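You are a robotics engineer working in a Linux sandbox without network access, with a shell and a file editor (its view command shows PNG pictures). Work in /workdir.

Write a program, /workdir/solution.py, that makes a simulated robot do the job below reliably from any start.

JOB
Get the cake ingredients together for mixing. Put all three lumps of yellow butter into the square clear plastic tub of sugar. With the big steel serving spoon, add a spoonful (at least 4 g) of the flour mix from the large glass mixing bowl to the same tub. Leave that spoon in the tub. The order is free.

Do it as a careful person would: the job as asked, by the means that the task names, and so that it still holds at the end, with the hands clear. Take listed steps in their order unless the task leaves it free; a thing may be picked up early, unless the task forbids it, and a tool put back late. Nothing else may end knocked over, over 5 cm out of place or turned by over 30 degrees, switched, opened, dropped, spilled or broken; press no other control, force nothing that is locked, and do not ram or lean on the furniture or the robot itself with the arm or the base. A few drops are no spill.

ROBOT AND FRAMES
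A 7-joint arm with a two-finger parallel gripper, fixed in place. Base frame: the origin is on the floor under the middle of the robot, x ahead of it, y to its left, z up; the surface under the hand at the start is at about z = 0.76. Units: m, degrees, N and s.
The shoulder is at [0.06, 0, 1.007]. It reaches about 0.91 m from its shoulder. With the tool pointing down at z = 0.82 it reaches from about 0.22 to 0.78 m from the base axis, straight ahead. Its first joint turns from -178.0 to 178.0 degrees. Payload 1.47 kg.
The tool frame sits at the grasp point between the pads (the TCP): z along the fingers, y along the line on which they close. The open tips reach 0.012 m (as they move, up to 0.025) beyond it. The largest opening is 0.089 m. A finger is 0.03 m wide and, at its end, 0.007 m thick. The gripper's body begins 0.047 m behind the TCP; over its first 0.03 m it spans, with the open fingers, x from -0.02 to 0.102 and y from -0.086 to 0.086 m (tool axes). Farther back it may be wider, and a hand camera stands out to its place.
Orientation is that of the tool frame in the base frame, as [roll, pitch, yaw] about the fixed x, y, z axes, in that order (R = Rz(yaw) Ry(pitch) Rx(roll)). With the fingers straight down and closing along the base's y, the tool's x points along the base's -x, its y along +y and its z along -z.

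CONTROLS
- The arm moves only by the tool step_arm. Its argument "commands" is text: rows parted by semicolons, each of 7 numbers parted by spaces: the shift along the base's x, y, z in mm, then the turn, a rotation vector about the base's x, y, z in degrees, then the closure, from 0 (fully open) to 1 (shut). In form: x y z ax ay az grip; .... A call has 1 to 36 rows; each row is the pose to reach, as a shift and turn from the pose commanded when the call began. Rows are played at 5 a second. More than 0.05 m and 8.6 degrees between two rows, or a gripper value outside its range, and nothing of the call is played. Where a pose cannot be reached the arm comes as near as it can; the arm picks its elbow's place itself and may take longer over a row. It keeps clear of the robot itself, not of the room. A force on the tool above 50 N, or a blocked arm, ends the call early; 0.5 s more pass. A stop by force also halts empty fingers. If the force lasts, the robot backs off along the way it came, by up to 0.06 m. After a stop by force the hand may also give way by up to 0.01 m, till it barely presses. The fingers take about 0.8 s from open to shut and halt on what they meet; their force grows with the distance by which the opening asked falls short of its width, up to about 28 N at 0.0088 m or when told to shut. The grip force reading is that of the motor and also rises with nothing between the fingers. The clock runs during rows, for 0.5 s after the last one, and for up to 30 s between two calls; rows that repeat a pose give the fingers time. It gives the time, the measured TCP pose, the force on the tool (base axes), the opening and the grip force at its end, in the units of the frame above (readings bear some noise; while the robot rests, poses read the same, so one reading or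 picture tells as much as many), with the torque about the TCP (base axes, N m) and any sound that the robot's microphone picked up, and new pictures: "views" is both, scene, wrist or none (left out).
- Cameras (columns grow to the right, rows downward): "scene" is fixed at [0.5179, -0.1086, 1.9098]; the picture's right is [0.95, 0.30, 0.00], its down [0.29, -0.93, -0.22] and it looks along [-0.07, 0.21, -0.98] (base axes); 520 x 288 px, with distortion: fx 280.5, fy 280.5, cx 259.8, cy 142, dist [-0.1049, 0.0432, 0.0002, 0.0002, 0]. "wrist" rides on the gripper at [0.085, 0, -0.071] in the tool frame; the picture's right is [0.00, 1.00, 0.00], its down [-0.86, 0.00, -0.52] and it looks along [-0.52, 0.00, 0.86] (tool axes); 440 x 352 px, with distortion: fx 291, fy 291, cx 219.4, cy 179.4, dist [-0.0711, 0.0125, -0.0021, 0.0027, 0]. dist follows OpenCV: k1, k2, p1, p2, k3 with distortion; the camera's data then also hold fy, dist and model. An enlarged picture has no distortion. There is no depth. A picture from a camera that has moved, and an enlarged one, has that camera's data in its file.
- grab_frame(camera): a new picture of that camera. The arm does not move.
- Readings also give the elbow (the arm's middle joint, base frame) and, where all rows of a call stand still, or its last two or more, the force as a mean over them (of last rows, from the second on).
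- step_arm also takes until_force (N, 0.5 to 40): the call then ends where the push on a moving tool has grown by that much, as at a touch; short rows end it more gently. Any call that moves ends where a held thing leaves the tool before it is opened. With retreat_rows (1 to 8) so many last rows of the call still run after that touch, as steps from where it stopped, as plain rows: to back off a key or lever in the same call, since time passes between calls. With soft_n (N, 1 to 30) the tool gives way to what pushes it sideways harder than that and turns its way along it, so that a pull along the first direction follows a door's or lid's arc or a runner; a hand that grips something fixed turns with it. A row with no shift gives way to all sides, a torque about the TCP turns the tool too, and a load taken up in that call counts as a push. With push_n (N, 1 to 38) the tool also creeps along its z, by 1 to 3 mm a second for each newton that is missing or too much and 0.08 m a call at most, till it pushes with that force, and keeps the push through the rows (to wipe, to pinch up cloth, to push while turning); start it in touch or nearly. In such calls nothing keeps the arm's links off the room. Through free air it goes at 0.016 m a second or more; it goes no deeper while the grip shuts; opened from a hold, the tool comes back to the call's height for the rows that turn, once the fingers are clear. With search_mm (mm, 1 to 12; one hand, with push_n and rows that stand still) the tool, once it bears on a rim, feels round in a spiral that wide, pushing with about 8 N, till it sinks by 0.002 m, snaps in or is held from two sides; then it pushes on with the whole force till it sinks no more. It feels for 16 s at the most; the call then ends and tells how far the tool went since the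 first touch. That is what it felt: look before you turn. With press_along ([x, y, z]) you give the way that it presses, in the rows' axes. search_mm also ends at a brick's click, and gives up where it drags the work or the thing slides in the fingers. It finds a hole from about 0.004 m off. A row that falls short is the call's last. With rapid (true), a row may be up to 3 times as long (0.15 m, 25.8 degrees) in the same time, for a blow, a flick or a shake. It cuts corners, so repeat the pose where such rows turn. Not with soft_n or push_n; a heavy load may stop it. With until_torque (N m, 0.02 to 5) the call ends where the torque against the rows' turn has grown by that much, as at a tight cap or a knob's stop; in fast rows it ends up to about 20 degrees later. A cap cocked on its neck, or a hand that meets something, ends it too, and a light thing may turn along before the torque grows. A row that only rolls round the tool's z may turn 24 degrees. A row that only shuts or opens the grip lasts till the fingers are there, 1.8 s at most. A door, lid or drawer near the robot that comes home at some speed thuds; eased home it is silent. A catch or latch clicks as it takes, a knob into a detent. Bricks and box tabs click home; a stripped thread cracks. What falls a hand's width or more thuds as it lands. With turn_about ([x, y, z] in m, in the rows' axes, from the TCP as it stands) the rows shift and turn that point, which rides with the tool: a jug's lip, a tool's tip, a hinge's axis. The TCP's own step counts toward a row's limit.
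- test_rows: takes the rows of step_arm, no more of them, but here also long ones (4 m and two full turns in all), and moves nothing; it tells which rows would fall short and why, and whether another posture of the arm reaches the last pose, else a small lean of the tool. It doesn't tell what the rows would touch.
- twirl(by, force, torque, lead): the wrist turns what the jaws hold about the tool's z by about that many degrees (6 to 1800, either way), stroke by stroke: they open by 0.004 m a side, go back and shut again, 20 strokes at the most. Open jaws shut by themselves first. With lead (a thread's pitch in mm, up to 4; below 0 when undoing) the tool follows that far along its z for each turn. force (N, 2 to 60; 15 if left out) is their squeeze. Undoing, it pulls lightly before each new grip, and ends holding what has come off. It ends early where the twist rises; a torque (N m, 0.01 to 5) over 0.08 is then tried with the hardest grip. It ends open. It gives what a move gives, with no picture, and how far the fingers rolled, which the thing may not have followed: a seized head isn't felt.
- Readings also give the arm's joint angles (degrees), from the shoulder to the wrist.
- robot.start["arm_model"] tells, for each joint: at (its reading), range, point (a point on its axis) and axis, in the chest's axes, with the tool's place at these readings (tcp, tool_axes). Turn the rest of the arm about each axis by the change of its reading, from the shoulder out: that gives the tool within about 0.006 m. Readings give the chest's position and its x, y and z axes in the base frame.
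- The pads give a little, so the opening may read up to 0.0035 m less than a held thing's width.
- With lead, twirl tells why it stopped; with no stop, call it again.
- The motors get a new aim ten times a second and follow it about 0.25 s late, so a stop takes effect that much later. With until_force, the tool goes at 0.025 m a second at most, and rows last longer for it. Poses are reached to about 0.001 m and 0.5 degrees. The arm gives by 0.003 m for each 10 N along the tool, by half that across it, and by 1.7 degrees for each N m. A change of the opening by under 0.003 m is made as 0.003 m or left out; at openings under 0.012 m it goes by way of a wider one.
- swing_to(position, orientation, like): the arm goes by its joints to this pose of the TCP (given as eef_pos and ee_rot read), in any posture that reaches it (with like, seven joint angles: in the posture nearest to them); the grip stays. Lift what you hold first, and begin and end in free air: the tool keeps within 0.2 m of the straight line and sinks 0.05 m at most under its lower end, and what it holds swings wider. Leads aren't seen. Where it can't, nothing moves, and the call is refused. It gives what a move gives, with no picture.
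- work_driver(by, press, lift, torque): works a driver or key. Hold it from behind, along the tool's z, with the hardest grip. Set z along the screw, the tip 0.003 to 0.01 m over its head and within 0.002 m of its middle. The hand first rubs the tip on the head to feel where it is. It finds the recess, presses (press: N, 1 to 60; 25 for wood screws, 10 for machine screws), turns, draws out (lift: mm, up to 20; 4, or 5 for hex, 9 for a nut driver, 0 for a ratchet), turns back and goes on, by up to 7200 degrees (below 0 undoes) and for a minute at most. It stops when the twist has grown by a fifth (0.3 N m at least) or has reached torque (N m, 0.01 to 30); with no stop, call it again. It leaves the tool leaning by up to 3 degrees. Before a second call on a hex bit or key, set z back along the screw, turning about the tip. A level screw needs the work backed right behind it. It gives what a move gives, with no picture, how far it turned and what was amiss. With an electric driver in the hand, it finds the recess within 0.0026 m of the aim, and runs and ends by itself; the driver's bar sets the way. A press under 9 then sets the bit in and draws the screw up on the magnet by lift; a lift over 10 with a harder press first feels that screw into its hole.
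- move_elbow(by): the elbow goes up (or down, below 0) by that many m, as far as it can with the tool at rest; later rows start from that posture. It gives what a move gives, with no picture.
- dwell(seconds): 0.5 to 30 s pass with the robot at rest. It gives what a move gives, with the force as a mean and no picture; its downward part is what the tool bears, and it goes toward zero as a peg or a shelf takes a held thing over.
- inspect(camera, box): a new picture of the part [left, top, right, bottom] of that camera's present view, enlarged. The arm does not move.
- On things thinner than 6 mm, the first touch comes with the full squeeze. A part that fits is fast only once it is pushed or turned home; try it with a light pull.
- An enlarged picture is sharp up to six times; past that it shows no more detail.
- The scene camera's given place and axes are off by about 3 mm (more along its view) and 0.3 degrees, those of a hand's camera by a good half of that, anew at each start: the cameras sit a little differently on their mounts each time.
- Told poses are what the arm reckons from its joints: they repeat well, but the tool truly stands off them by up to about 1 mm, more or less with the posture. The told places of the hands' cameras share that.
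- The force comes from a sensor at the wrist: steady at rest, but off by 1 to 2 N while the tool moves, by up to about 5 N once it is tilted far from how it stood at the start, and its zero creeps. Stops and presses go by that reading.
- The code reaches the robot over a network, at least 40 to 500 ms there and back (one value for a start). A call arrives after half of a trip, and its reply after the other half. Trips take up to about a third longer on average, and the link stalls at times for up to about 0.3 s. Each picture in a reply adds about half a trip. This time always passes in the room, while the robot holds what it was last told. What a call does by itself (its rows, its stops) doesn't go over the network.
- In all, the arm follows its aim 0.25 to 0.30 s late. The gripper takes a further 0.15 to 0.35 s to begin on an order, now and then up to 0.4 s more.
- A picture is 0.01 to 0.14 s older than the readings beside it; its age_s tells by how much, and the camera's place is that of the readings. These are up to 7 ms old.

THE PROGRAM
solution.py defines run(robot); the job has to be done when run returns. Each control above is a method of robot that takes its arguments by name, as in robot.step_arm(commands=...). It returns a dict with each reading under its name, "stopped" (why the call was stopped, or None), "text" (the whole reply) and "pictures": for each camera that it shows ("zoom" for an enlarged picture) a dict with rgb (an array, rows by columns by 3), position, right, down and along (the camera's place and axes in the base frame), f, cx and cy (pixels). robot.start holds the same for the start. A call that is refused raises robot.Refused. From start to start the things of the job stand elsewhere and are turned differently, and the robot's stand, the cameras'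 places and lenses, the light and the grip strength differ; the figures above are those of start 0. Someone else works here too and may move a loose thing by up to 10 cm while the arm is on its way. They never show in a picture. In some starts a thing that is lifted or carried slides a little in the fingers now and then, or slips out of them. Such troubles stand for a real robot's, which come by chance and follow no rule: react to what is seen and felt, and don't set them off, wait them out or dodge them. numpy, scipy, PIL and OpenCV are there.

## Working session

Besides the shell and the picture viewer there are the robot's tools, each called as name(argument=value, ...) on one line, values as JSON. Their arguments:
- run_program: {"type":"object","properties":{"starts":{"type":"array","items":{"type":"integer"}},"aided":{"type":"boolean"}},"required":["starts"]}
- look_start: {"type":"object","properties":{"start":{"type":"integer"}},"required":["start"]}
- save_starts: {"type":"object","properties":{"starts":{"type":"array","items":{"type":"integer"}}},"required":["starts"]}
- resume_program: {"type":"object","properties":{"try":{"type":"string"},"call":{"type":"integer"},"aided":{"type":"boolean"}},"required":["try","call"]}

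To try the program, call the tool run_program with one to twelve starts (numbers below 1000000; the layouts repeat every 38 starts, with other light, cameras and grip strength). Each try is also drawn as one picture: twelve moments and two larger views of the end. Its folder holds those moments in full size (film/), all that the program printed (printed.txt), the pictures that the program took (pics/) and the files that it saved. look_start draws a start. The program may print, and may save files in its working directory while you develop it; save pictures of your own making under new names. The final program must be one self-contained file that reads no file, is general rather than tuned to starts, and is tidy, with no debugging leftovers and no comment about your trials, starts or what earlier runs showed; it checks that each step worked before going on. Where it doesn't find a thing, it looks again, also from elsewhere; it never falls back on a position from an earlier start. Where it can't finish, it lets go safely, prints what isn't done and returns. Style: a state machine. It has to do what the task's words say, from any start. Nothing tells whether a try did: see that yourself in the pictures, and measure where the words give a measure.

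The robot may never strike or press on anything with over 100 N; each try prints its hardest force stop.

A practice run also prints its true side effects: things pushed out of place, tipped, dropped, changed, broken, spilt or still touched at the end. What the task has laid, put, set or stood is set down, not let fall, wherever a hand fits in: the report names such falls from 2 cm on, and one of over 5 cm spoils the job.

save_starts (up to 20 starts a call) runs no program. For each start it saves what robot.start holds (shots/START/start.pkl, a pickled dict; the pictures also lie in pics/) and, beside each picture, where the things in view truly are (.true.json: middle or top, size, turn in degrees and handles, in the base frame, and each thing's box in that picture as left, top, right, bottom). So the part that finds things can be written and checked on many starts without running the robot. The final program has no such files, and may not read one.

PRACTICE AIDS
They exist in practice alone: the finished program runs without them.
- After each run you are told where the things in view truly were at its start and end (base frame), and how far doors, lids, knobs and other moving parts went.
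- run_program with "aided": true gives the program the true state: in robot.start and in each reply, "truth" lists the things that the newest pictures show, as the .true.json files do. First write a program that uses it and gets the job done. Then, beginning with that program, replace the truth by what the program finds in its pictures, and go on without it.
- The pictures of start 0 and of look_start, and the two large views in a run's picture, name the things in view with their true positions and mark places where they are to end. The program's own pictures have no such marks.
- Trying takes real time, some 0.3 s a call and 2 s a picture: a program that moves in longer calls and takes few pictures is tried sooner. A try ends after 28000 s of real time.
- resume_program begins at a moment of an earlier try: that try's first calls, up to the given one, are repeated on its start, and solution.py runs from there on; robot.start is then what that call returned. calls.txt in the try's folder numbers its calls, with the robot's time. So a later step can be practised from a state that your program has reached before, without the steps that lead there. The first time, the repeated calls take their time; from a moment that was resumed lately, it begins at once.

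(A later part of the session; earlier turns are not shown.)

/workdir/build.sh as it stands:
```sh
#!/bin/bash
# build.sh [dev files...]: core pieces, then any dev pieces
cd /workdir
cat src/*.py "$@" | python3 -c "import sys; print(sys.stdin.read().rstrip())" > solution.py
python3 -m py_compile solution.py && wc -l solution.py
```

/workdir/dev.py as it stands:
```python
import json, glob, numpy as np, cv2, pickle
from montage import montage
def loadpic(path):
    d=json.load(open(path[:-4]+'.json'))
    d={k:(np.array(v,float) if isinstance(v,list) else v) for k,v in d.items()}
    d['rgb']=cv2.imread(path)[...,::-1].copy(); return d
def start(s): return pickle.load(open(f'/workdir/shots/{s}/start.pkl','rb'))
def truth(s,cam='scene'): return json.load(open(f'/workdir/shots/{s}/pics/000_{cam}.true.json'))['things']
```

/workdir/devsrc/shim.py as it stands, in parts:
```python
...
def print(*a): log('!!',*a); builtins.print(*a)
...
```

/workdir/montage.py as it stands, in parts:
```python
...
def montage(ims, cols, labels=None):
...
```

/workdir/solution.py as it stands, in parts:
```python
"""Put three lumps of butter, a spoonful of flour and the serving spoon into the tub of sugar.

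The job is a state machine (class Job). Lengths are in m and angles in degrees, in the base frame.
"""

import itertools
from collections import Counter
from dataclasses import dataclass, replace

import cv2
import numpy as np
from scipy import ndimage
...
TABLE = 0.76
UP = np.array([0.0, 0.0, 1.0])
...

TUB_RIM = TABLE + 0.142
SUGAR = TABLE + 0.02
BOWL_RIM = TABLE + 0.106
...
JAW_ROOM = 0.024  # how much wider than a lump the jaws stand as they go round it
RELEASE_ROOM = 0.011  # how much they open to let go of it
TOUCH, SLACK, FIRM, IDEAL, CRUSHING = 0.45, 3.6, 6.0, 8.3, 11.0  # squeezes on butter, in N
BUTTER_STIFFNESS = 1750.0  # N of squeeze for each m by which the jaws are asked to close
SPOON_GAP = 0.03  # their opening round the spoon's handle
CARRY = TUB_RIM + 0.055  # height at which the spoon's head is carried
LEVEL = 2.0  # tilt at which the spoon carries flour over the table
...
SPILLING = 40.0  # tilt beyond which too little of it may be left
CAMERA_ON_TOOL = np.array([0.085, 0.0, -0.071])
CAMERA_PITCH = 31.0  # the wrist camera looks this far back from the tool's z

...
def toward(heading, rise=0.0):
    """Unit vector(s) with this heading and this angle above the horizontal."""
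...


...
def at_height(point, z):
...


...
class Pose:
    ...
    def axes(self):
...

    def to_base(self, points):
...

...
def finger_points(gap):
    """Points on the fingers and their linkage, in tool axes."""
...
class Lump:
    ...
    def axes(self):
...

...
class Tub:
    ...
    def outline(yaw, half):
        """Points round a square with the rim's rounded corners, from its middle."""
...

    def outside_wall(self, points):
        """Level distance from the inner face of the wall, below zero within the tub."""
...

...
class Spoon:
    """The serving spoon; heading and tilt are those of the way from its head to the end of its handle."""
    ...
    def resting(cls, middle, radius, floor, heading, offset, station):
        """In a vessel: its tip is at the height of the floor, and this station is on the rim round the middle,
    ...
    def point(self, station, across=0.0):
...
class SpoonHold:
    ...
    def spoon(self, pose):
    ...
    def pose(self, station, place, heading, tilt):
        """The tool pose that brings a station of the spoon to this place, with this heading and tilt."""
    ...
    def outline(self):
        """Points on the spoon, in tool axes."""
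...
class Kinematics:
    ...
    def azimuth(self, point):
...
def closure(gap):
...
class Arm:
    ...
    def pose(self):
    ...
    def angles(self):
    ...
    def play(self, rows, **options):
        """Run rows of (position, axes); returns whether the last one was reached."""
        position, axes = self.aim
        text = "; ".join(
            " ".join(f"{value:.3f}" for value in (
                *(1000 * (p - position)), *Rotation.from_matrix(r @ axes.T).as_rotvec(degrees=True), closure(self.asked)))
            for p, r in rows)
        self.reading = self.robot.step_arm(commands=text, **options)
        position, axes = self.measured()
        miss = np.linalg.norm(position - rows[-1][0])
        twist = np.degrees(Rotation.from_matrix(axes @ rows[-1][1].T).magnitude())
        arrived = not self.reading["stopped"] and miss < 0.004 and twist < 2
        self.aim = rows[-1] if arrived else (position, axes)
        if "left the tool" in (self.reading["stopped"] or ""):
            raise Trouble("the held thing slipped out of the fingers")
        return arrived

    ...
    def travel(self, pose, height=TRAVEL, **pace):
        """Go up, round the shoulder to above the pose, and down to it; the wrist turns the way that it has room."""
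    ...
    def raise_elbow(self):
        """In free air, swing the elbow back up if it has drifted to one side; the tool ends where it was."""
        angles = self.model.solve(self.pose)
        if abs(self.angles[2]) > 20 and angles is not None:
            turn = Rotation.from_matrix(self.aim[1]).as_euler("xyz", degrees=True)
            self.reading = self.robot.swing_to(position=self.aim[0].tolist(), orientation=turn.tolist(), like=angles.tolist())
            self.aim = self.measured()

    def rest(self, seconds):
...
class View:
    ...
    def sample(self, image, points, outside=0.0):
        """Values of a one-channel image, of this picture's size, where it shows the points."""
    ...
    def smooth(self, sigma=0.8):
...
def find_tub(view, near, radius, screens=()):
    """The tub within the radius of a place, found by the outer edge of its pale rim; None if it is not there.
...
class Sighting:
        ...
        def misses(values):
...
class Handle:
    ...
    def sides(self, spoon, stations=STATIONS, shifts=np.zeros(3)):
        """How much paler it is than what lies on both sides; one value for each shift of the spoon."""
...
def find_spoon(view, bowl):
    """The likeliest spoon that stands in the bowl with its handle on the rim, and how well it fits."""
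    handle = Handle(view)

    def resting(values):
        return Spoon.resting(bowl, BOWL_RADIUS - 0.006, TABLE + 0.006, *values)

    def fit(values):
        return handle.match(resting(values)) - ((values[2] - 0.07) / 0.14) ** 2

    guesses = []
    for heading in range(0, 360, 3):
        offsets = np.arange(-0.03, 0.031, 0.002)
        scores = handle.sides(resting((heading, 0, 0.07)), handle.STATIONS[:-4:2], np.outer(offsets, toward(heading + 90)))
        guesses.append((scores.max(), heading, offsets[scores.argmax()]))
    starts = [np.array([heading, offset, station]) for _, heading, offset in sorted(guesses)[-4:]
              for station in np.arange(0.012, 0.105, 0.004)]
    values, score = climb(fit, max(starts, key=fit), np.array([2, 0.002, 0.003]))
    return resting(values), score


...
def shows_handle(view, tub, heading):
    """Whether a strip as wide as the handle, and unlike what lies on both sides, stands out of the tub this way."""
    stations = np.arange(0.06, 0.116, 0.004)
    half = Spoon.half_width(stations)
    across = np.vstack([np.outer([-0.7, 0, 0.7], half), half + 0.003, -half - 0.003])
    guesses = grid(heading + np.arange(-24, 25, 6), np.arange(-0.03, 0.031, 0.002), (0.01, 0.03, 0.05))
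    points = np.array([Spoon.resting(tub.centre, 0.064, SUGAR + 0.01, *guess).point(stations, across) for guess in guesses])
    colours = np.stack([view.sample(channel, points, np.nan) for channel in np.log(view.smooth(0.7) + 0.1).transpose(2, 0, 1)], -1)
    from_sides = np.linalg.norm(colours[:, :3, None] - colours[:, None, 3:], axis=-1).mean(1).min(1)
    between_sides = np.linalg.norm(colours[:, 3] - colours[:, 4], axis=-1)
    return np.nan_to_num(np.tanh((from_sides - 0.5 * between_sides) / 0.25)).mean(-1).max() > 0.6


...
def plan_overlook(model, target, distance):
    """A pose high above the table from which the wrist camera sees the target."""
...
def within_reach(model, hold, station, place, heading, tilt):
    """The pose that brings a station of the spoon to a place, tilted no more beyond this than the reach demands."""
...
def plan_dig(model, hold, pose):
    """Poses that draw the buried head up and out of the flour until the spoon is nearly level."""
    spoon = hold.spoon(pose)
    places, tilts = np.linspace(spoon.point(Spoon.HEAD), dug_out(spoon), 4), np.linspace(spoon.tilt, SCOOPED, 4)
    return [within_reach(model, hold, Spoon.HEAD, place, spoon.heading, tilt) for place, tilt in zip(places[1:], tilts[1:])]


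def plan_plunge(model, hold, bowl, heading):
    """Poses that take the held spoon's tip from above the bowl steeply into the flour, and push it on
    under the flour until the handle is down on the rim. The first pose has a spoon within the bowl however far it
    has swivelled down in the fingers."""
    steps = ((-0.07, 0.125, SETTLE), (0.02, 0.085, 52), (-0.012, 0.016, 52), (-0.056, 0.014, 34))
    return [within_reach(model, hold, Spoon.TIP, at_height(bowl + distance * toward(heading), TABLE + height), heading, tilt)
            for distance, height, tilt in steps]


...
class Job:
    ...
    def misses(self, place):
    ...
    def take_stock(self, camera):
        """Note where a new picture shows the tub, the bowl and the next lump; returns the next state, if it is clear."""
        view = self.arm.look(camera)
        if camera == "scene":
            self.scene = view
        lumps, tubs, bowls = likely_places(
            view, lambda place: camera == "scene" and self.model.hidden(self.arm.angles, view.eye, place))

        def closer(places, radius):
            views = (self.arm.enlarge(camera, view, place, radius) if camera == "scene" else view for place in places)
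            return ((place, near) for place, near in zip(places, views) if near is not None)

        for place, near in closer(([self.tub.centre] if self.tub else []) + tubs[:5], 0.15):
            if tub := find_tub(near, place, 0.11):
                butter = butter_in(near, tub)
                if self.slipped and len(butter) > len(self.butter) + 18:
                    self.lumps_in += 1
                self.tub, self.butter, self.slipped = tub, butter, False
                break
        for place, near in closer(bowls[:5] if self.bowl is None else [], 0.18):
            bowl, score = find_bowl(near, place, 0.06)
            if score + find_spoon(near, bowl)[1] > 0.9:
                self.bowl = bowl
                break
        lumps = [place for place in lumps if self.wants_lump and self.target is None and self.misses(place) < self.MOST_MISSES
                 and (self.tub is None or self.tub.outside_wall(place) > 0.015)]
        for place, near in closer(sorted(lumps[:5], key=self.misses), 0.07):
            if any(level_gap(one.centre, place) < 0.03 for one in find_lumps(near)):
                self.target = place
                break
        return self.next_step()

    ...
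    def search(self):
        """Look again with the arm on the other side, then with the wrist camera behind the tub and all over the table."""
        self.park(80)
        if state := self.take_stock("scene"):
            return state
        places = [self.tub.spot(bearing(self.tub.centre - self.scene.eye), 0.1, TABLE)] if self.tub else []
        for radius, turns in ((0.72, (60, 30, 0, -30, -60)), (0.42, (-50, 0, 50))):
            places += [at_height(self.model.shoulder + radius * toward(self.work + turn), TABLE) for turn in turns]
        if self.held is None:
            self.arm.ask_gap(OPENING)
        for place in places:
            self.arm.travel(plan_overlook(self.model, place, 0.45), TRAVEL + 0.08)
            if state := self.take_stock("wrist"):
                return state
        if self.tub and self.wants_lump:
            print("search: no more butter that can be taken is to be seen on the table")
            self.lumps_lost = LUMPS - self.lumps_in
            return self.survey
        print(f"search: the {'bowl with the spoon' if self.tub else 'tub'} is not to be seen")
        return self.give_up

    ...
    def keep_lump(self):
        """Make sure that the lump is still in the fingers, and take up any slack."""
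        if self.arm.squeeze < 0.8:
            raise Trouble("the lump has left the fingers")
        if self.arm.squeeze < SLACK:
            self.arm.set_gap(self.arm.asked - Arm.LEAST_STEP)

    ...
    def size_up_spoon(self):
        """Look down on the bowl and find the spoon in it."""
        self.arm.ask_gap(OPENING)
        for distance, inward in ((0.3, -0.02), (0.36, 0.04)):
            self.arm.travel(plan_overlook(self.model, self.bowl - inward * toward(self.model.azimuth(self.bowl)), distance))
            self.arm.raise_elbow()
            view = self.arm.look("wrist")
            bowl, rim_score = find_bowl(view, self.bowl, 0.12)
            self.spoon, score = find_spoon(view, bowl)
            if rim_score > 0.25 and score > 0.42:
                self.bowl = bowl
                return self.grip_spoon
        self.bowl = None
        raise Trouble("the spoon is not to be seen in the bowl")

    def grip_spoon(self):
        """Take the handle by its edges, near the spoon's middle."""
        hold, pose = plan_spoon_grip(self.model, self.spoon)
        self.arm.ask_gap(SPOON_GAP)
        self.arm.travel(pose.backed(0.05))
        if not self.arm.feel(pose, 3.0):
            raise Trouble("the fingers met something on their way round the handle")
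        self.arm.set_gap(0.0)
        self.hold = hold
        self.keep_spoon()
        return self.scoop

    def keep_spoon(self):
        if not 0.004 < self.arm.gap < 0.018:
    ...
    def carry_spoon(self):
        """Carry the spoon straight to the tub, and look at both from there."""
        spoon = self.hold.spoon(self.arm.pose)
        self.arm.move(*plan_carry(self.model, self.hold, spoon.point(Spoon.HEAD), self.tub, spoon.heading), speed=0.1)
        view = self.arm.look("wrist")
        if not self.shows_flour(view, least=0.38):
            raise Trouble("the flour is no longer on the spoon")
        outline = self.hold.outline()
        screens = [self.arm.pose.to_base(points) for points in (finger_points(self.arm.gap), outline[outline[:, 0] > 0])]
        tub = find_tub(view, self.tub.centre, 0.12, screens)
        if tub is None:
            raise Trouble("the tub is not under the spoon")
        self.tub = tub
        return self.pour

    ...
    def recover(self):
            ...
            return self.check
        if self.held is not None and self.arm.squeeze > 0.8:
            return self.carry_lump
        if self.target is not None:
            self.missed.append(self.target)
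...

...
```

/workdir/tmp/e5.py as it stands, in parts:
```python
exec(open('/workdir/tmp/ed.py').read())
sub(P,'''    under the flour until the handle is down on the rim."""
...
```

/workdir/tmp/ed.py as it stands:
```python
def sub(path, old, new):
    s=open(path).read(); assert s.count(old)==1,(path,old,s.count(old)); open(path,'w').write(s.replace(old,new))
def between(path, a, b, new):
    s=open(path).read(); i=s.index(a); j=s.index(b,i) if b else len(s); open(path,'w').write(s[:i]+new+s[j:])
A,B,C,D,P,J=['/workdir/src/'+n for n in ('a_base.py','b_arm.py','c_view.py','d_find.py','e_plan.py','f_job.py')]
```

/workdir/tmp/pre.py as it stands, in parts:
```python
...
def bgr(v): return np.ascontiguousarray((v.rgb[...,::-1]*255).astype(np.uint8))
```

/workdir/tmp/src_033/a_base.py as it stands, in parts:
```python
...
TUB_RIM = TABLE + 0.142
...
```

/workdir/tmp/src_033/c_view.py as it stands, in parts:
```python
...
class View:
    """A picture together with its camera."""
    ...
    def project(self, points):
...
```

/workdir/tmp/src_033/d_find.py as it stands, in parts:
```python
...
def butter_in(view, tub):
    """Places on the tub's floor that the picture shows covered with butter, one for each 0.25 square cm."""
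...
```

```bash
cd /workdir && python3 - <<'E'
exec(open('tmp/ed.py').read())
sub(A,"from collections import Counter\n","")
sub(A,'''SPOON_GAP = 0.03  # their opening round the spoon's handle
''','')
sub(A,'''RELEASE_ROOM = 0.011  # how much they open to let go of it
''','''RELEASE_ROOM = 0.011  # how much they open to let go of it
SPOON_GAP = 0.03  # their opening round the spoon's handle
''')
sub(A,'''by which the jaws are asked to close
''','''by which the jaws are asked to close

''')
sub(A,'''CAMERA_ON_TOOL =''','''
CAMERA_ON_TOOL =''')
sub(A,'''TUB_RIM = TABLE + 0.142
''','''TUB_RIM = TABLE + 0.142
''')
sub(A,'''"""Put three lumps of butter, a spoonful of flour and the serving spoon into the tub of sugar.

The job is a state machine (class Job). Lengths are in m and angles in degrees, in the base frame.
"""''','''"""Put three lumps of butter, a spoonful of flour and the serving spoon into the tub of sugar.

The job is a state machine (class Job):

    for each lump:  survey > size_up_lump > grip_lump > carry_lump > release_lump
    then:           survey > size_up_spoon > grip_spoon > scoop > level_spoon > carry_spoon > pour
                    > leave_spoon > check
    when needed:    search, refill, recover, give_up

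Lengths are in m and angles in degrees, in the base frame.
"""''')
sub(B,'''        text = "; ".join(
            " ".join(f"{value:.3f}" for value in (
                *(1000 * (p - position)), *Rotation.from_matrix(r @ axes.T).as_rotvec(degrees=True), closure(self.asked)))
            for p, r in rows)
''','''        steps = [(*(1000 * (p - position)), *Rotation.from_matrix(r @ axes.T).as_rotvec(degrees=True)) for p, r in rows]
        text = "; ".join(" ".join(f"{value:.3f}" for value in (*step, closure(self.asked))) for step in steps)
''')
sub(B,'the held thing slipped out of the fingers','the held thing slipped')
sub(B,'''            self.reading = self.robot.swing_to(position=self.aim[0].tolist(), orientation=turn.tolist(), like=angles.tolist())
''','''            self.reading = self.robot.swing_to(
                position=self.aim[0].tolist(), orientation=turn.tolist(), like=angles.tolist())
''')
sub(D,'''        scores = handle.sides(resting((heading, 0, 0.07)), handle.STATIONS[:-4:2], np.outer(offsets, toward(heading + 90)))
''','''        shifts = np.outer(offsets, toward(heading + 90))
        scores = handle.sides(resting((heading, 0, 0.07)), handle.STATIONS[:-4:2], shifts)
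''')
sub(D,'''    points = np.array([Spoon.resting(tub.centre, 0.064, SUGAR + 0.01, *guess).point(stations, across) for guess in guesses])
    colours = np.stack([view.sample(channel, points, np.nan) for channel in np.log(view.smooth(0.7) + 0.1).transpose(2, 0, 1)], -1)
''','''    spoons = [Spoon.resting(tub.centre, 0.064, SUGAR + 0.01, *guess) for guess in guesses]
    points = np.array([spoon.point(stations, across) for spoon in spoons])
    channels = np.log(view.smooth(0.7) + 0.1).transpose(2, 0, 1)
    colours = np.stack([view.sample(channel, points, np.nan) for channel in channels], -1)
''')
sub(P,'''    return [within_reach(model, hold, Spoon.HEAD, place, spoon.heading, tilt) for place, tilt in zip(places[1:], tilts[1:])]
''','''    return [within_reach(model, hold, Spoon.HEAD, place, spoon.heading, tilt)
            for place, tilt in zip(places[1:], tilts[1:])]
''')
sub(P,'''    return [within_reach(model, hold, Spoon.TIP, at_height(bowl + distance * toward(heading), TABLE + height), heading, tilt)
            for distance, height, tilt in steps]
''','''    middle = at_height(bowl, TABLE)
    return [within_reach(model, hold, Spoon.TIP, middle + distance * toward(heading) + height * UP, heading, tilt)
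            for distance, height, tilt in steps]
''')
sub(J,'''"""Note where a new picture shows the tub, the bowl and the next lump; returns the next state, if it is clear."""''',
 '''"""Note where a new picture shows the tub, the bowl and the next lump; returns the next state, if known."""''')
sub(J,'''        lumps = [place for place in lumps if self.wants_lump and self.target is None and self.misses(place) < self.MOST_MISSES
                 and (self.tub is None or self.tub.outside_wall(place) > 0.015)]
''','''        lumps = [place for place in lumps if self.wants_lump and self.target is None
                 and self.misses(place) < self.MOST_MISSES
                 and (self.tub is None or self.tub.outside_wall(place) > 0.015)]
''')
sub(J,'''"""Look again with the arm on the other side, then with the wrist camera behind the tub and all over the table."""''',
 '''"""Look again with the arm on the other side, then with the wrist camera behind the tub and all round."""''')
sub(J,'''            self.arm.travel(plan_overlook(self.model, self.bowl - inward * toward(self.model.azimuth(self.bowl)), distance))
''','''            place = self.bowl - inward * toward(self.model.azimuth(self.bowl))
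            self.arm.travel(plan_overlook(self.model, place, distance))
''')
sub(J,'''        screens = [self.arm.pose.to_base(points) for points in (finger_points(self.arm.gap), outline[outline[:, 0] > 0])]
        tub = find_tub(view, self.tub.centre, 0.12, screens)
''','''        screens = (finger_points(self.arm.gap), outline[outline[:, 0] > 0])
        tub = find_tub(view, self.tub.centre, 0.12, [self.arm.pose.to_base(points) for points in screens])
''')
sub(J,'''        self.hold = hold
        self.keep_spoon()
        return self.scoop
''','''        self.keep_spoon()
        self.hold = hold
        return self.scoop
''')
sub(J,'''        if self.held is not None and self.arm.squeeze > 0.8:
            return self.carry_lump
''','''        if self.held is not None and self.arm.squeeze > EMPTY:
            return self.carry_lump if self.tub else self.survey
''')
sub(J,'''        if self.arm.squeeze < 0.8:''','''        if self.arm.squeeze < EMPTY:''')
sub(A,'''TOUCH, SLACK, FIRM, IDEAL, CRUSHING = 0.45, 3.6, 6.0, 8.3, 11.0 ''','''TOUCH, EMPTY, SLACK, FIRM, IDEAL, CRUSHING = 0.45, 0.8, 3.6, 6.0, 8.3, 11.0 ''')
sub(J,"len(self.butter) + 18","len(self.butter) + 12")
E
./build.sh; awk 'length>120 {print FILENAME": "FNR": "length}' solution.py; sed -n 1,60p solution.py; grep -n -i "trial\|start [0-9]\|run [0-9]\|debug\|earlier\|truth\|open(" solution.py
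```

```text
1538 solution.py
"""Put three lumps of butter, a spoonful of flour and the serving spoon into the tub of sugar.

The job is a state machine (class Job):

    for each lump:  survey > size_up_lump > grip_lump > carry_lump > release_lump
    then:           survey > size_up_spoon > grip_spoon > scoop > level_spoon > carry_spoon > pour
                    > leave_spoon > check
    when needed:    search, refill, recover, give_up

Lengths are in m and angles in degrees, in the base frame.
"""

import itertools
from dataclasses import dataclass, replace

import cv2
import numpy as np
from scipy import ndimage
from scipy.optimize import least_squares, minimize
from scipy.spatial.transform import Rotation

TABLE = 0.76
UP = np.array([0.0, 0.0, 1.0])
TRAVEL = TABLE + 0.23  # height of the TCP at which a held lump clears the tub and the spoon
REACH = 0.98  # nothing farther from the base axis can be picked up
LUMPS = 3

TUB_RIM = TABLE + 0.142
SUGAR = TABLE + 0.02
BOWL_RIM = TABLE + 0.106
BOWL_RADIUS = 0.107
FLOUR = TABLE + 0.05

OPENING = 0.0888
JAW_ROOM = 0.024  # how much wider than a lump the jaws stand as they go round it
RELEASE_ROOM = 0.011  # how much they open to let go of it
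SPOON_GAP = 0.03  # their opening round the spoon's handle
TOUCH, EMPTY, SLACK, FIRM, IDEAL, CRUSHING = 0.45, 0.8, 3.6, 6.0, 8.3, 11.0  # squeezes on butter, in N
BUTTER_STIFFNESS = 1750.0  # N of squeeze for each m by which the jaws are asked to close

CARRY = TUB_RIM + 0.055  # height at which the spoon's head is carried
LEVEL = 2.0  # tilt at which the spoon carries flour over the table
SCOOPED = 5.0  # its tilt as it comes out of the flour
SETTLE = 22.0  # tilt at which loose flour drops off over the bowl
STEEP = 24.0  # tilt beyond which the rest is not safe over the table
SPILLING = 40.0  # tilt beyond which too little of it may be left

CAMERA_ON_TOOL = np.array([0.085, 0.0, -0.071])
CAMERA_PITCH = 31.0  # the wrist camera looks this far back from the tool's z


class Trouble(Exception):
    """A step did not work; the job looks again and goes on from what it sees."""


# ---------------------------------------------------------------- geometry


def wrap(angle, period=360.0):
    return (angle + period / 2) % period - period / 2
```

run_program(starts=[150,151,152,153,154,155,156,157,158,159,160,161], aided=false)

```text
start 150: the program ran to its end; ended at 292 s after 135 calls; force stops 0; side effects: none; picture: runs/034_start150/film.png
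truly, at the start (base frame, m): butter piece middle [0.307, 0.346, 0.784], turned 166.0 degrees; clear plastic tub middle [0.445, 0.113, 0.831], turned 156.0 degrees; butter piece middle [0.31, 0.501, 0.789], turned 146.0 degrees; butter piece middle [0.518, 0.329, 0.782], turned -21.0 degrees; steel serving spoon middle [0.702, -0.06, 0.833], turned -173.0 degrees; large glass mixing bowl middle [0.654, -0.067, 0.813], turned -90.0 degrees
truly, at the end (base frame, m): butter piece middle [0.461, 0.124, 0.791], turned -85.0 degrees; clear plastic tub middle [0.444, 0.112, 0.831], turned 157.0 degrees; butter piece middle [0.429, 0.105, 0.797], turned 43.0 degrees; butter piece middle [0.463, 0.081, 0.801], turned 47.0 degrees; steel serving spoon middle [0.459, 0.085, 0.875], turned 114.0 degrees; large glass mixing bowl middle [0.654, -0.067, 0.813], turned -90.0 degrees; salt mill plunger middle [0.718, 0.35, 0.878], slid to -0.0 (shut 0.0, open 0.016); baking powder lid middle [0.794, 0.002, 0.857], turned -105.0 degrees
truly, parts that move: salt mill plunger slides from 0 (shut) to 16 (open) mm: -0 at the start, -0 to -0 on the way, -0 at the end
Done: the butter, a spoonful of flour and the spoon are in the tub.

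start 151: the program ran to its end; ended at 376 s after 152 calls; force stops 0; side effects: none; picture: runs/034_start151/film.png
truly, at the start (base frame, m): butter piece middle [0.436, -0.626, 0.784], turned 59.0 degrees; clear plastic tub middle [0.219, -0.635, 0.831], turned 170.0 degrees; butter piece middle [0.634, -0.611, 0.789], turned 170.0 degrees; butter piece middle [0.367, -0.637, 0.782], turned 93.0 degrees; steel serving spoon middle [-0.01, -0.702, 0.833], turned 97.0 degrees; large glass mixing bowl middle [-0.017, -0.654, 0.813], turned 180.0 degrees
truly, at the end (base frame, m): butter piece middle [0.195, -0.615, 0.793], turned 158.0 degrees; clear plastic tub middle [0.219, -0.635, 0.831], turned 170.0 degrees; butter piece middle [0.23, -0.644, 0.791], turned -168.0 degrees; butter piece middle [0.243, -0.66, 0.821], turned 37.0 degrees; steel serving spoon middle [0.192, -0.655, 0.869], turned 35.0 degrees; large glass mixing bowl middle [-0.017, -0.654, 0.813], turned 180.0 degrees; salt mill plunger middle [0.401, -0.718, 0.878], slid to -0.0 (shut 0.0, open 0.016); baking powder lid middle [0.052, -0.794, 0.857], turned 165.0 degrees; steel salt mill middle [0.401, -0.718, 0.812], turned 180.0 degrees; strawberry middle [0.31, -0.776, 0.781], turned -82.0 degrees; strawberry middle [0.264, -0.817, 0.788], turned 102.0 degrees; strawberry middle [0.278, -0.797, 0.78], turned 136.0 degrees; strawberry middle [0.325, -0.827, 0.804], turned -46.0 degrees; strawberry middle [0.29, -0.848, 0.804], turned 162.0 degrees; strawberry middle [0.328, -0.794, 0.784], turned -19.0 degrees; strawberry middle [0.299, -0.814, 0.784], turned -152.0 degrees
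truly, parts that move: salt mill plunger slides from 0 (shut) to 16 (open) mm: -0 at the start, -0 to -0 on the way, -0 at the end; kitchen scale tare button slides from 0 (shut) to 2 (open) mm: -0 at the start, -0 to -0 on the way, -0 at the end
Done: the butter, a spoonful of flour and the spoon are in the tub.

start 152: the program ran to its end; ended at 381 s after 185 calls; force stops 0; side effects: none; picture: runs/034_start152/film.png
truly, at the start (base frame, m): butter piece middle [0.321, 0.377, 0.784], turned 103.0 degrees; clear plastic tub middle [0.593, 0.16, 0.831], turned 107.0 degrees; butter piece middle [0.673, 0.537, 0.789], turned -97.0 degrees; butter piece middle [0.437, 0.208, 0.782], turned -145.0 degrees; steel serving spoon middle [0.702, -0.06, 0.833], turned -173.0 degrees; large glass mixing bowl middle [0.654, -0.067, 0.813], turned -90.0 degrees
truly, at the end (base frame, m): butter piece middle [0.607, 0.192, 0.792], turned -83.0 degrees; clear plastic tub middle [0.593, 0.16, 0.831], turned 107.0 degrees; butter piece middle [0.597, 0.136, 0.789], turned -103.0 degrees; butter piece middle [0.561, 0.182, 0.803], turned -93.0 degrees; steel serving spoon middle [0.611, 0.193, 0.874], turned -118.0 degrees; large glass mixing bowl middle [0.654, -0.067, 0.813], turned -90.0 degrees; salt mill plunger middle [0.718, 0.35, 0.878], slid to -0.0 (shut 0.0, open 0.016); baking powder lid middle [0.794, 0.002, 0.857], turned -105.0 degrees; steel salt mill middle [0.718, 0.35, 0.812], turned -90.0 degrees; strawberry middle [0.776, 0.26, 0.781], turned 8.0 degrees; strawberry middle [0.797, 0.228, 0.78], turned -134.0 degrees; strawberry middle [0.817, 0.214, 0.788], turned -168.0 degrees; strawberry middle [0.794, 0.278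, 0.784], turned 71.0 degrees; strawberry middle [0.814, 0.249, 0.784], turned -62.0 degrees; strawberry middle [0.827, 0.275, 0.804], turned 44.0 degrees; gold butter wrapper middle [0.798, 0.101, 0.788], turned -112.0 degrees
truly, parts that move: salt mill plunger slides from 0 (shut) to 16 (open) mm: -0 at the start, -0 to -0 on the way, -0 at the end
grip_lump: the held thing slipped
Done: the butter, a spoonful of flour and the spoon are in the tub.

start 153: the program ran to its end; ended at 326 s after 149 calls; force stops 0; side effects: none; picture: runs/034_start153/film.png
truly, at the start (base frame, m): butter piece middle [0.582, 0.056, 0.784], turned 80.0 degrees; clear plastic tub middle [0.564, 0.229, 0.831], turned 91.0 degrees; butter piece middle [0.426, 0.171, 0.789], turned 54.0 degrees; butter piece middle [0.507, 0.385, 0.782], turned 13.0 degrees; steel serving spoon middle [0.702, -0.11, 0.833], turned -173.0 degrees; large glass mixing bowl middle [0.654, -0.117, 0.813], turned -90.0 degrees
truly, at the end (base frame, m): butter piece middle [0.582, 0.056, 0.784], turned 80.0 degrees; clear plastic tub middle [0.564, 0.229, 0.831], turned 91.0 degrees; butter piece middle [0.588, 0.218, 0.797], turned 145.0 degrees; butter piece middle [0.544, 0.247, 0.794], turned -30.0 degrees; steel serving spoon middle [0.588, 0.254, 0.868], turned -133.0 degrees; large glass mixing bowl middle [0.654, -0.117, 0.813], turned -90.0 degrees; salt mill plunger middle [0.718, 0.3, 0.878], slid to -0.0 (shut 0.0, open 0.016); steel salt mill middle [0.718, 0.3, 0.812], turned -90.0 degrees; strawberry middle [0.776, 0.21, 0.781], turned 8.0 degrees; strawberry middle [0.78, 0.254, 0.781], turned 33.0 degrees; strawberry middle [0.807, 0.251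, 0.797], turned -40.0 degrees; strawberry middle [0.794, 0.228, 0.784], turned 71.0 degrees; strawberry middle [0.827, 0.225, 0.804], turned 44.0 degrees; strawberry middle [0.797, 0.178, 0.78], turned -134.0 degrees; strawberry middle [0.806, 0.278, 0.78], turned -70.0 degrees; strawberry middle [0.814, 0.199, 0.784], turned -62.0 degrees
truly, parts that move: salt mill plunger slides from 0 (shut) to 16 (open) mm: -0 at the start, -0 to -0 on the way, -0 at the end
carry_lump: the held thing slipped
Done: the butter, a spoonful of flour and the spoon are in the tub.

start 154: the program ran to its end; ended at 314 s after 136 calls; force stops 0; side effects: none; picture: runs/034_start154/film.png
truly, at the start (base frame, m): butter piece middle [0.562, 0.408, 0.784], turned 121.0 degrees; clear plastic tub middle [0.496, 0.191, 0.831], turned 58.0 degrees; butter piece middle [0.316, 0.279, 0.789], turned -64.0 degrees; butter piece middle [0.655, 0.262, 0.782], turned -24.0 degrees; steel serving spoon middle [0.702, -0.11, 0.833], turned -173.0 degrees; large glass mixing bowl middle [0.654, -0.117, 0.813], turned -90.0 degrees
truly, at the end (base frame, m): butter piece middle [0.473, 0.185, 0.797], turned 108.0 degrees; clear plastic tub middle [0.496, 0.191, 0.831], turned 58.0 degrees; butter piece middle [0.502, 0.213, 0.791], turned -64.0 degrees; butter piece middle [0.503, 0.158, 0.808], turned -62.0 degrees; steel serving spoon middle [0.504, 0.153, 0.877], turned 103.0 degrees; large glass mixing bowl middle [0.654, -0.117, 0.813], turned -90.0 degrees; salt mill plunger middle [0.718, 0.3, 0.878], slid to -0.0 (shut 0.0, open 0.016); steel salt mill middle [0.718, 0.3, 0.812], turned -90.0 degrees; strawberry middle [0.776, 0.21, 0.781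], turned 8.0 degrees; strawberry middle [0.78, 0.254, 0.781], turned 33.0 degrees
truly, parts that move: salt mill plunger slides from 0 (shut) to 16 (open) mm: -0 at the start, -0 to -0 on the way, -0 at the end
Done: the butter, a spoonful of flour and the spoon are in the tub.

start 155: the program ran to its end; ended at 448 s after 195 calls; force stops 0; side effects: none; picture: runs/034_start155/film.png
truly, at the start (base frame, m): butter piece middle [0.565, 0.407, 0.784], turned 69.0 degrees; clear plastic tub middle [0.555, 0.093, 0.831], turned 40.0 degrees; butter piece middle [0.49, 0.414, 0.789], turned 73.0 degrees; butter piece middle [0.621, 0.222, 0.782], turned -11.0 degrees; steel serving spoon middle [0.702, -0.11, 0.833], turned -173.0 degrees; large glass mixing bowl middle [0.654, -0.117, 0.813], turned -90.0 degrees
truly, at the end (base frame, m): clear plastic tub middle [0.556, 0.095, 0.831], turned 39.0 degrees; butter piece middle [0.539, 0.078, 0.802], turned 75.0 degrees; butter piece middle [0.585, 0.093, 0.8], turned -92.0 degrees; steel serving spoon middle [0.554, 0.055, 0.879], turned 85.0 degrees; large glass mixing bowl middle [0.654, -0.117, 0.813], turned -90.0 degrees; salt mill plunger middle [0.718, 0.3, 0.878], slid to -0.0 (shut 0.0, open 0.016); baking powder lid middle [0.794, -0.048, 0.857], turned -105.0 degrees; steel salt mill middle [0.718, 0.3, 0.812], turned -90.0 degrees; white baking powder tub middle [0.794, -0.048, 0.81], turned -105.0 degrees; strawberry middle [0.776, 0.21, 0.781], turned 8.0 degrees; strawberry middle [0.797, 0.178, 0.78], turned -134.0 degrees; gold butter wrapper middle [0.798, 0.051, 0.788], turned -112.0 degrees; strawberry middle [0.817, 0.164, 0.788], turned -168.0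 degrees; strawberry middle [0.794, 0.228, 0.784], turned 71.0 degrees; strawberry middle [0.814, 0.199, 0.784], turned -62.0 degrees; strawberry middle [0.78, 0.254, 0.781], turned 33.0 degrees
truly, parts that move: salt mill plunger slides from 0 (shut) to 16 (open) mm: -0 at the start, -0 to -0 on the way, -0 at the end; kitchen scale tare button slides from 0 (shut) to 2 (open) mm: -0 at the start, -0 to -0 on the way, -0 at the end
Done: the butter, a spoonful of flour and the spoon are in the tub.

start 156: the program ran to its end; ended at 331 s after 135 calls; force stops 0; side effects: none; picture: runs/034_start156/film.png
truly, at the start (base frame, m): butter piece middle [0.583, 0.293, 0.784], turned 139.0 degrees; clear plastic tub middle [0.472, 0.168, 0.831], turned 78.0 degrees; butter piece middle [0.505, 0.639, 0.789], turned 1.0 degrees; butter piece middle [0.629, 0.406, 0.782], turned -102.0 degrees; steel serving spoon middle [0.702, -0.06, 0.833], turned -173.0 degrees; large glass mixing bowl middle [0.654, -0.067, 0.813], turned -90.0 degrees
truly, at the end (base frame, m): butter piece middle [0.493, 0.186, 0.812], turned 164.0 degrees; clear plastic tub middle [0.472, 0.168, 0.831], turned 78.0 degrees; butter piece middle [0.479, 0.166, 0.786], turned -90.0 degrees; butter piece middle [0.455, 0.195, 0.803], turned 178.0 degrees; steel serving spoon middle [0.501, 0.188, 0.87], turned -150.0 degrees; large glass mixing bowl middle [0.654, -0.067, 0.813], turned -90.0 degrees; steel salt mill middle [0.718, 0.35, 0.812], turned -90.0 degrees; baking powder lid middle [0.794, 0.002, 0.857], turned -105.0 degrees
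truly, parts that move: kitchen scale tare button slides from 0 (shut) to 2 (open) mm: -0 at the start, -0 to -0 on the way, -0 at the end; salt mill plunger slides from 0 (shut) to 16 (open) mm: -0 at the start, -0 to -0 on the way, -0 at the end
Done: the butter, a spoonful of flour and the spoon are in the tub.

start 157: the program ran to its end; ended at 406 s after 188 calls; force stops 0; side effects: none; picture: runs/034_start157/film.png
truly, at the start (base frame, m): butter piece middle [0.671, 0.375, 0.784], turned -32.0 degrees; clear plastic tub middle [0.531, 0.201, 0.831], turned -45.0 degrees; butter piece middle [0.729, 0.296, 0.789], turned -2.0 degrees; butter piece middle [0.585, 0.582, 0.782], turned 121.0 degrees; steel serving spoon middle [0.752, -0.01, 0.833], turned -173.0 degrees; large glass mixing bowl middle [0.704, -0.017, 0.813], turned -90.0 degrees
truly, at the end (base frame, m): butter piece middle [0.568, 0.201, 0.791], turned 102.0 degrees; clear plastic tub middle [0.532, 0.202, 0.831], turned -46.0 degrees; butter piece middle [0.54, 0.175, 0.8], turned 114.0 degrees; butter piece middle [0.518, 0.203, 0.792], turned 88.0 degrees; steel serving spoon middle [0.531, 0.171, 0.863], turned 88.0 degrees; large glass mixing bowl middle [0.704, -0.017, 0.813], turned -90.0 degrees; salt mill plunger middle [0.768, 0.4, 0.878], slid to -0.0 (shut 0.0, open 0.016); baking powder lid middle [0.844, 0.052, 0.857], turned -105.0 degrees; steel salt mill middle [0.768, 0.4, 0.812], turned -90.0 degrees
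truly, parts that move: salt mill plunger slides from 0 (shut) to 16 (open) mm: -0 at the start, -0 to -0 on the way, -0 at the end
grip_lump: the lump is not between the fingers
grip_lump: the arm did not reach its pose (it fell short)
grip_lump: the fingers met something on their way round the lump
Done: the butter, a spoonful of flour and the spoon are in the tub.

start 158: the program ran to its end; ended at 299 s after 138 calls; force stops 0; side effects: none; picture: runs/034_start158/film.png
truly, at the start (base frame, m): butter piece middle [0.275, 0.17, 0.784], turned 104.0 degrees; clear plastic tub middle [0.532, -0.023, 0.831], turned 73.0 degrees; butter piece middle [0.641, 0.014, 0.789], turned -4.0 degrees; butter piece middle [0.763, 0.285, 0.782], turned -143.0 degrees; steel serving spoon middle [0.702, -0.26, 0.833], turned -173.0 degrees; large glass mixing bowl middle [0.654, -0.267, 0.813], turned -90.0 degrees
truly, at the end (base frame, m): butter piece middle [0.543, -0.049, 0.803], turned 39.0 degrees; clear plastic tub middle [0.533, -0.023, 0.831], turned 72.0 degrees; butter piece middle [0.517, -0.018, 0.791], turned -22.0 degrees; butter piece middle [0.503, -0.04, 0.812], turned -59.0 degrees; steel serving spoon middle [0.504, -0.038, 0.866], turned 26.0 degrees; large glass mixing bowl middle [0.654, -0.267, 0.813], turned -90.0 degrees; salt mill plunger middle [0.718, 0.151, 0.878], slid to -0.0 (shut 0.0, open 0.016); steel salt mill middle [0.718, 0.151, 0.812], turned -90.0 degrees; baking powder lid middle [0.794, -0.198, 0.857], turned -105.0 degrees; strawberry middle [0.776, 0.06, 0.781], turned 8.0 degrees; strawberry middle [0.797, 0.028, 0.78], turned -134.0 degrees; strawberry middle [0.794, 0.078, 0.784],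 turned 71.0 degrees; strawberry middle [0.817, 0.014, 0.788], turned -168.0 degrees; strawberry middle [0.78, 0.104, 0.781], turned 33.0 degrees; strawberry middle [0.806, 0.101, 0.797], turned -40.0 degrees; strawberry middle [0.814, 0.049, 0.784], turned -62.0 degrees
truly, parts that move: salt mill plunger slides from 0 (shut) to 16 (open) mm: -0 at the start, -0 to -0 on the way, -0 at the end
Done: the butter, a spoonful of flour and the spoon are in the tub.

start 159: the program ran to its end; ended at 410 s after 199 calls; force stops 0; side effects: none; picture: runs/034_start159/film.png
truly, at the start (base frame, m): butter piece middle [0.362, 0.347, 0.784], turned -140.0 degrees; clear plastic tub middle [0.505, 0.09, 0.831], turned 122.0 degrees; butter piece middle [0.672, 0.167, 0.789], turned 75.0 degrees; butter piece middle [0.51, 0.286, 0.782], turned 70.0 degrees; steel serving spoon middle [0.702, -0.11, 0.833], turned -173.0 degrees; large glass mixing bowl middle [0.654, -0.117, 0.813], turned -90.0 degrees
truly, at the end (base frame, m): butter piece middle [0.536, 0.099, 0.796], turned -151.0 degrees; clear plastic tub middle [0.505, 0.09, 0.831], turned 122.0 degrees; butter piece middle [0.494, 0.065, 0.797], turned 75.0 degrees; butter piece middle [0.489, 0.107, 0.81], turned -9.0 degrees; steel serving spoon middle [0.5, 0.056, 0.873], turned 77.0 degrees; large glass mixing bowl middle [0.654, -0.117, 0.813], turned -90.0 degrees; salt mill plunger middle [0.718, 0.301, 0.878], slid to -0.0 (shut 0.0, open 0.016); baking powder lid middle [0.794, -0.048, 0.857], turned -105.0 degrees; steel salt mill middle [0.718, 0.301, 0.812], turned -90.0 degrees; white baking powder tub middle [0.794, -0.048, 0.81], turned -105.0 degrees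; strawberry middle [0.776, 0.21, 0.781], turned 8.0 degrees
truly, parts that move: salt mill plunger slides from 0 (shut) to 16 (open) mm: -0 at the start, -0 to -0 on the way, -0 at the end
grip_lump: the held thing slipped
grip_lump: the lump is not between the fingers
Done: the butter, a spoonful of flour and the spoon are in the tub.

start 160: the program ran to its end; ended at 385 s after 175 calls; force stops 0; side effects: none; picture: runs/034_start160/film.png
truly, at the start (base frame, m): butter piece middle [0.292, 0.365, 0.784], turned 159.0 degrees; clear plastic tub middle [0.454, 0.218, 0.831], turned 80.0 degrees; butter piece middle [0.56, 0.374, 0.789], turned 45.0 degrees; butter piece middle [0.661, 0.196, 0.782], turned -45.0 degrees; steel serving spoon middle [0.702, -0.06, 0.833], turned -173.0 degrees; large glass mixing bowl middle [0.654, -0.067, 0.813], turned -90.0 degrees
truly, at the end (base frame, m): butter piece middle [0.44, 0.205, 0.791], turned 26.0 degrees; clear plastic tub middle [0.456, 0.218, 0.831], turned 80.0 degrees; butter piece middle [0.476, 0.244, 0.797], turned 118.0 degrees; butter piece middle [0.475, 0.19, 0.807], turned -83.0 degrees; steel serving spoon middle [0.477, 0.191, 0.87], turned 126.0 degrees; large glass mixing bowl middle [0.654, -0.067, 0.813], turned -90.0 degrees; salt mill plunger middle [0.718, 0.35, 0.878], slid to -0.0 (shut 0.0, open 0.016); steel salt mill middle [0.718, 0.35, 0.812], turned -90.0 degrees
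truly, parts that move: salt mill plunger slides from 0 (shut) to 16 (open) mm: -0 at the start, -0 to -0 on the way, -0 at the end
grip_lump: the lump is not between the fingers
Done: the butter, a spoonful of flour and the spoon are in the tub.

start 161: the program ran to its end; ended at 325 s after 132 calls; force stops 0; side effects: none; picture: runs/034_start161/film.png
truly, at the start (base frame, m): butter piece middle [0.444, 0.213, 0.784], turned -1.0 degrees; clear plastic tub middle [0.468, 0.009, 0.831], turned 27.0 degrees; butter piece middle [0.328, 0.234, 0.789], turned -58.0 degrees; butter piece middle [0.595, 0.233, 0.782], turned -125.0 degrees; steel serving spoon middle [0.702, -0.26, 0.833], turned -173.0 degrees; large glass mixing bowl middle [0.654, -0.267, 0.813], turned -90.0 degrees
truly, at the end (base frame, m): butter piece middle [0.492, -0.008, 0.799], turned 23.0 degrees; clear plastic tub middle [0.468, 0.009, 0.831], turned 27.0 degrees; butter piece middle [0.455, 0.029, 0.798], turned -74.0 degrees; butter piece middle [0.449, -0.022, 0.803], turned -62.0 degrees; steel serving spoon middle [0.458, -0.026, 0.87], turned 63.0 degrees; large glass mixing bowl middle [0.654, -0.267, 0.813], turned -90.0 degrees; salt mill plunger middle [0.718, 0.15, 0.878], slid to -0.0 (shut 0.0, open 0.016); steel salt mill middle [0.718, 0.15, 0.812], turned -90.0 degrees
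truly, parts that move: salt mill plunger slides from 0 (shut) to 16 (open) mm: -0 at the start, -0 to -0 on the way, -0 at the end; kitchen scale tare button slides from 0 (shut) to 2 (open) mm: -0 at the start, -0 to -0 on the way, -0 at the end
Done: the butter, a spoonful of flour and the spoon are in the tub.
```

```bash
cd /workdir && head -5 runs/034_start153/calls.txt | cut -c1-250; echo; awk '{print substr($0,1,110)}' runs/034_start153/calls.txt | sed -n '1,120p' | grep -v "0 0 0 0 0 0" ; ls runs/034_start153/pics | grep png | tr '\n' ' '
```

```text
1 5.8 s step_arm
2 6.0 s grab_frame
3 7.9 s inspect
4 9.0 s inspect
5 10.2 s inspect

1 5.8 s step_arm
2 6.0 s grab_frame
3 7.9 s inspect
4 9.0 s inspect
5 10.2 s inspect
6 16.6 s step_arm
7 18.4 s swing_to
8 18.6 s grab_frame
9 25.5 s step_arm
10 28.6 s step_arm
11 28.9 s grab_frame
12 30.4 s step_arm
13 32.2 s step_arm
14 33.9 s step_arm
15 35.6 s step_arm
16 37.3 s step_arm
17 39.0 s step_arm
18 40.7 s step_arm
19 42.2 s step_arm
20 43.9 s step_arm
21 45.6 s step_arm
22 47.4 s step_arm
23 49.0 s step_arm
24 50.8 s step_arm
25 52.5 s step_arm
26 54.2 s step_arm
27 55.9 s step_arm
28 57.6 s step_arm
29 59.3 s step_arm
30 61.0 s step_arm
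31 62.7 s step_arm
32 64.5 s step_arm
33 66.2 s step_arm
34 67.9 s step_arm
35 69.2 s step_arm
36 70.8 s step_arm
37 72.5 s step_arm
38 74.5 s step_arm
39 80.5 s step_arm
40 80.7 s grab_frame
41 84.1 s step_arm
42 88.3 s step_arm
43 89.7 s step_arm
44 92.7 s step_arm
45 92.9 s grab_frame
46 99.0 s step_arm
47 100.7 s swing_to
48 100.9 s grab_frame
49 102.5 s inspect
50 103.7 s inspect
51 111.3 s step_arm
52 113.4 s swing_to
53 113.6 s grab_frame
54 120.1 s step_arm
55 123.3 s step_arm
56 123.5 s grab_frame
57 125.3 s step_arm
58 127.0 s step_arm
59 128.7 s step_arm
60 130.3 s step_arm
61 132.2 s step_arm
62 133.9 s step_arm
63 135.6 s step_arm
64 137.4 s step_arm
65 139.1 s step_arm
66 140.8 s step_arm
67 142.4 s step_arm
68 144.1 s step_arm
69 145.8 s step_arm
70 147.5 s step_arm
71 149.2 s step_arm
72 150.9 s step_arm
73 152.7 s step_arm
74 154.4 s step_arm
75 156.0 s step_arm
76 157.7 s step_arm
77 159.1 s step_arm
78 160.9 s step_arm
79 162.8 s step_arm
80 167.4 s step_arm
81 169.2 s dwell
82 170.5 s step_arm
83 172.8 s step_arm
84 179.2 s step_arm
85 181.4 s swing_to
86 181.6 s grab_frame
87 183.1 s inspect
88 184.4 s inspect
89 191.5 s step_arm
90 193.5 s swing_to
91 193.7 s grab_frame
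92 200.3 s step_arm
93 203.5 s step_arm
94 203.7 s grab_frame
95 205.2 s step_arm
96 206.9 s step_arm
97 208.6 s step_arm
98 210.3 s step_arm
99 212.0 s step_arm
100 213.7 s step_arm
101 215.4 s step_arm
102 217.1 s step_arm
103 218.8 s step_arm
104 220.4 s step_arm
105 222.1 s step_arm
106 223.8 s step_arm
107 225.6 s step_arm
108 227.5 s step_arm
109 229.2 s step_arm
110 230.9 s step_arm
111 232.7 s step_arm
112 234.3 s step_arm
113 235.7 s step_arm
114 237.4 s step_arm
115 239.4 s step_arm
116 246.5 s step_arm
117 246.7 s grab_frame
118 249.6 s step_arm
119 253.8 s step_arm
120 255.2 s step_arm
000_scene.png 000_wrist.png 003_scene.png 004_zoom.png 005_zoom.png 006_zoom.png 010_wrist.png 014_wrist.png 052_wrist.png 058_wrist.png 062_scene.png 063_zoom.png 064_zoom.png 068_wrist.png 072_wrist.png 109_scene.png 110_zoom.png 111_zoom.png 115_wrist.png 119_wrist.png 145_wrist.png 150_wrist.png 154_scene.png 155_zoom.png 158_wrist.png 164_wrist.png 166_wrist.png 169_wrist.png 172_wrist.png 181_wrist.png 
```

View /workdir/runs/034_start153/film.png

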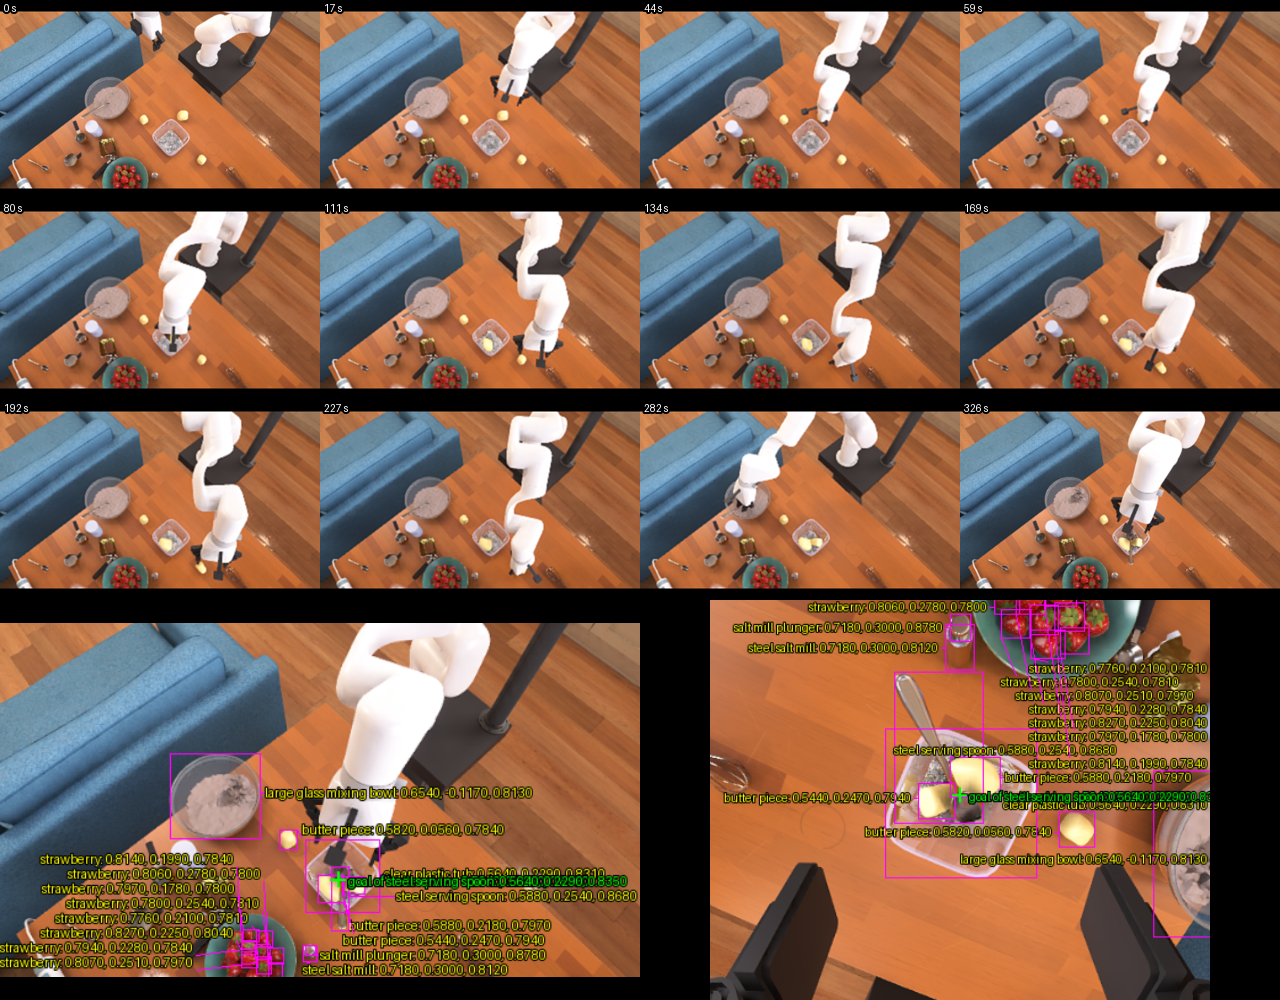

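```bash
cd /workdir && cat > tmp/t153.py <<'E'
exec(open('/workdir/tmp/pre.py').read())
ims=[]
for n in ('004','063','110','155'):
    v=View(loadpic(f'runs/034_start153/pics/{n}_zoom.png')); tub=find_tub(v,np.array([0.564,0.229,TUB_RIM]),0.11); b=butter_in(v,tub); print(n,tub,len(b))
    im=bgr(v)
    for p in v.project(b): cv2.circle(im,tuple(p.astype(int).tolist()),1,(255,0,0),-1)
    ims.append(im)
cv2.imwrite('tmp/m.png',montage(ims,4,['004','063','110','155']))
E
python3 tmp/t153.py
```

```text
004 Tub(centre=array([0.56 , 0.234, 0.902]), yaw=np.float64(1.1608548502338252)) 0
063 Tub(centre=array([0.56 , 0.234, 0.902]), yaw=np.float64(0.8405423893785198)) 95
110 Tub(centre=array([0.56 , 0.234, 0.902]), yaw=np.float64(1.0548957333401603)) 108
155 Tub(centre=array([0.56 , 0.234, 0.902]), yaw=np.float64(0.9845136696404566)) 177
```

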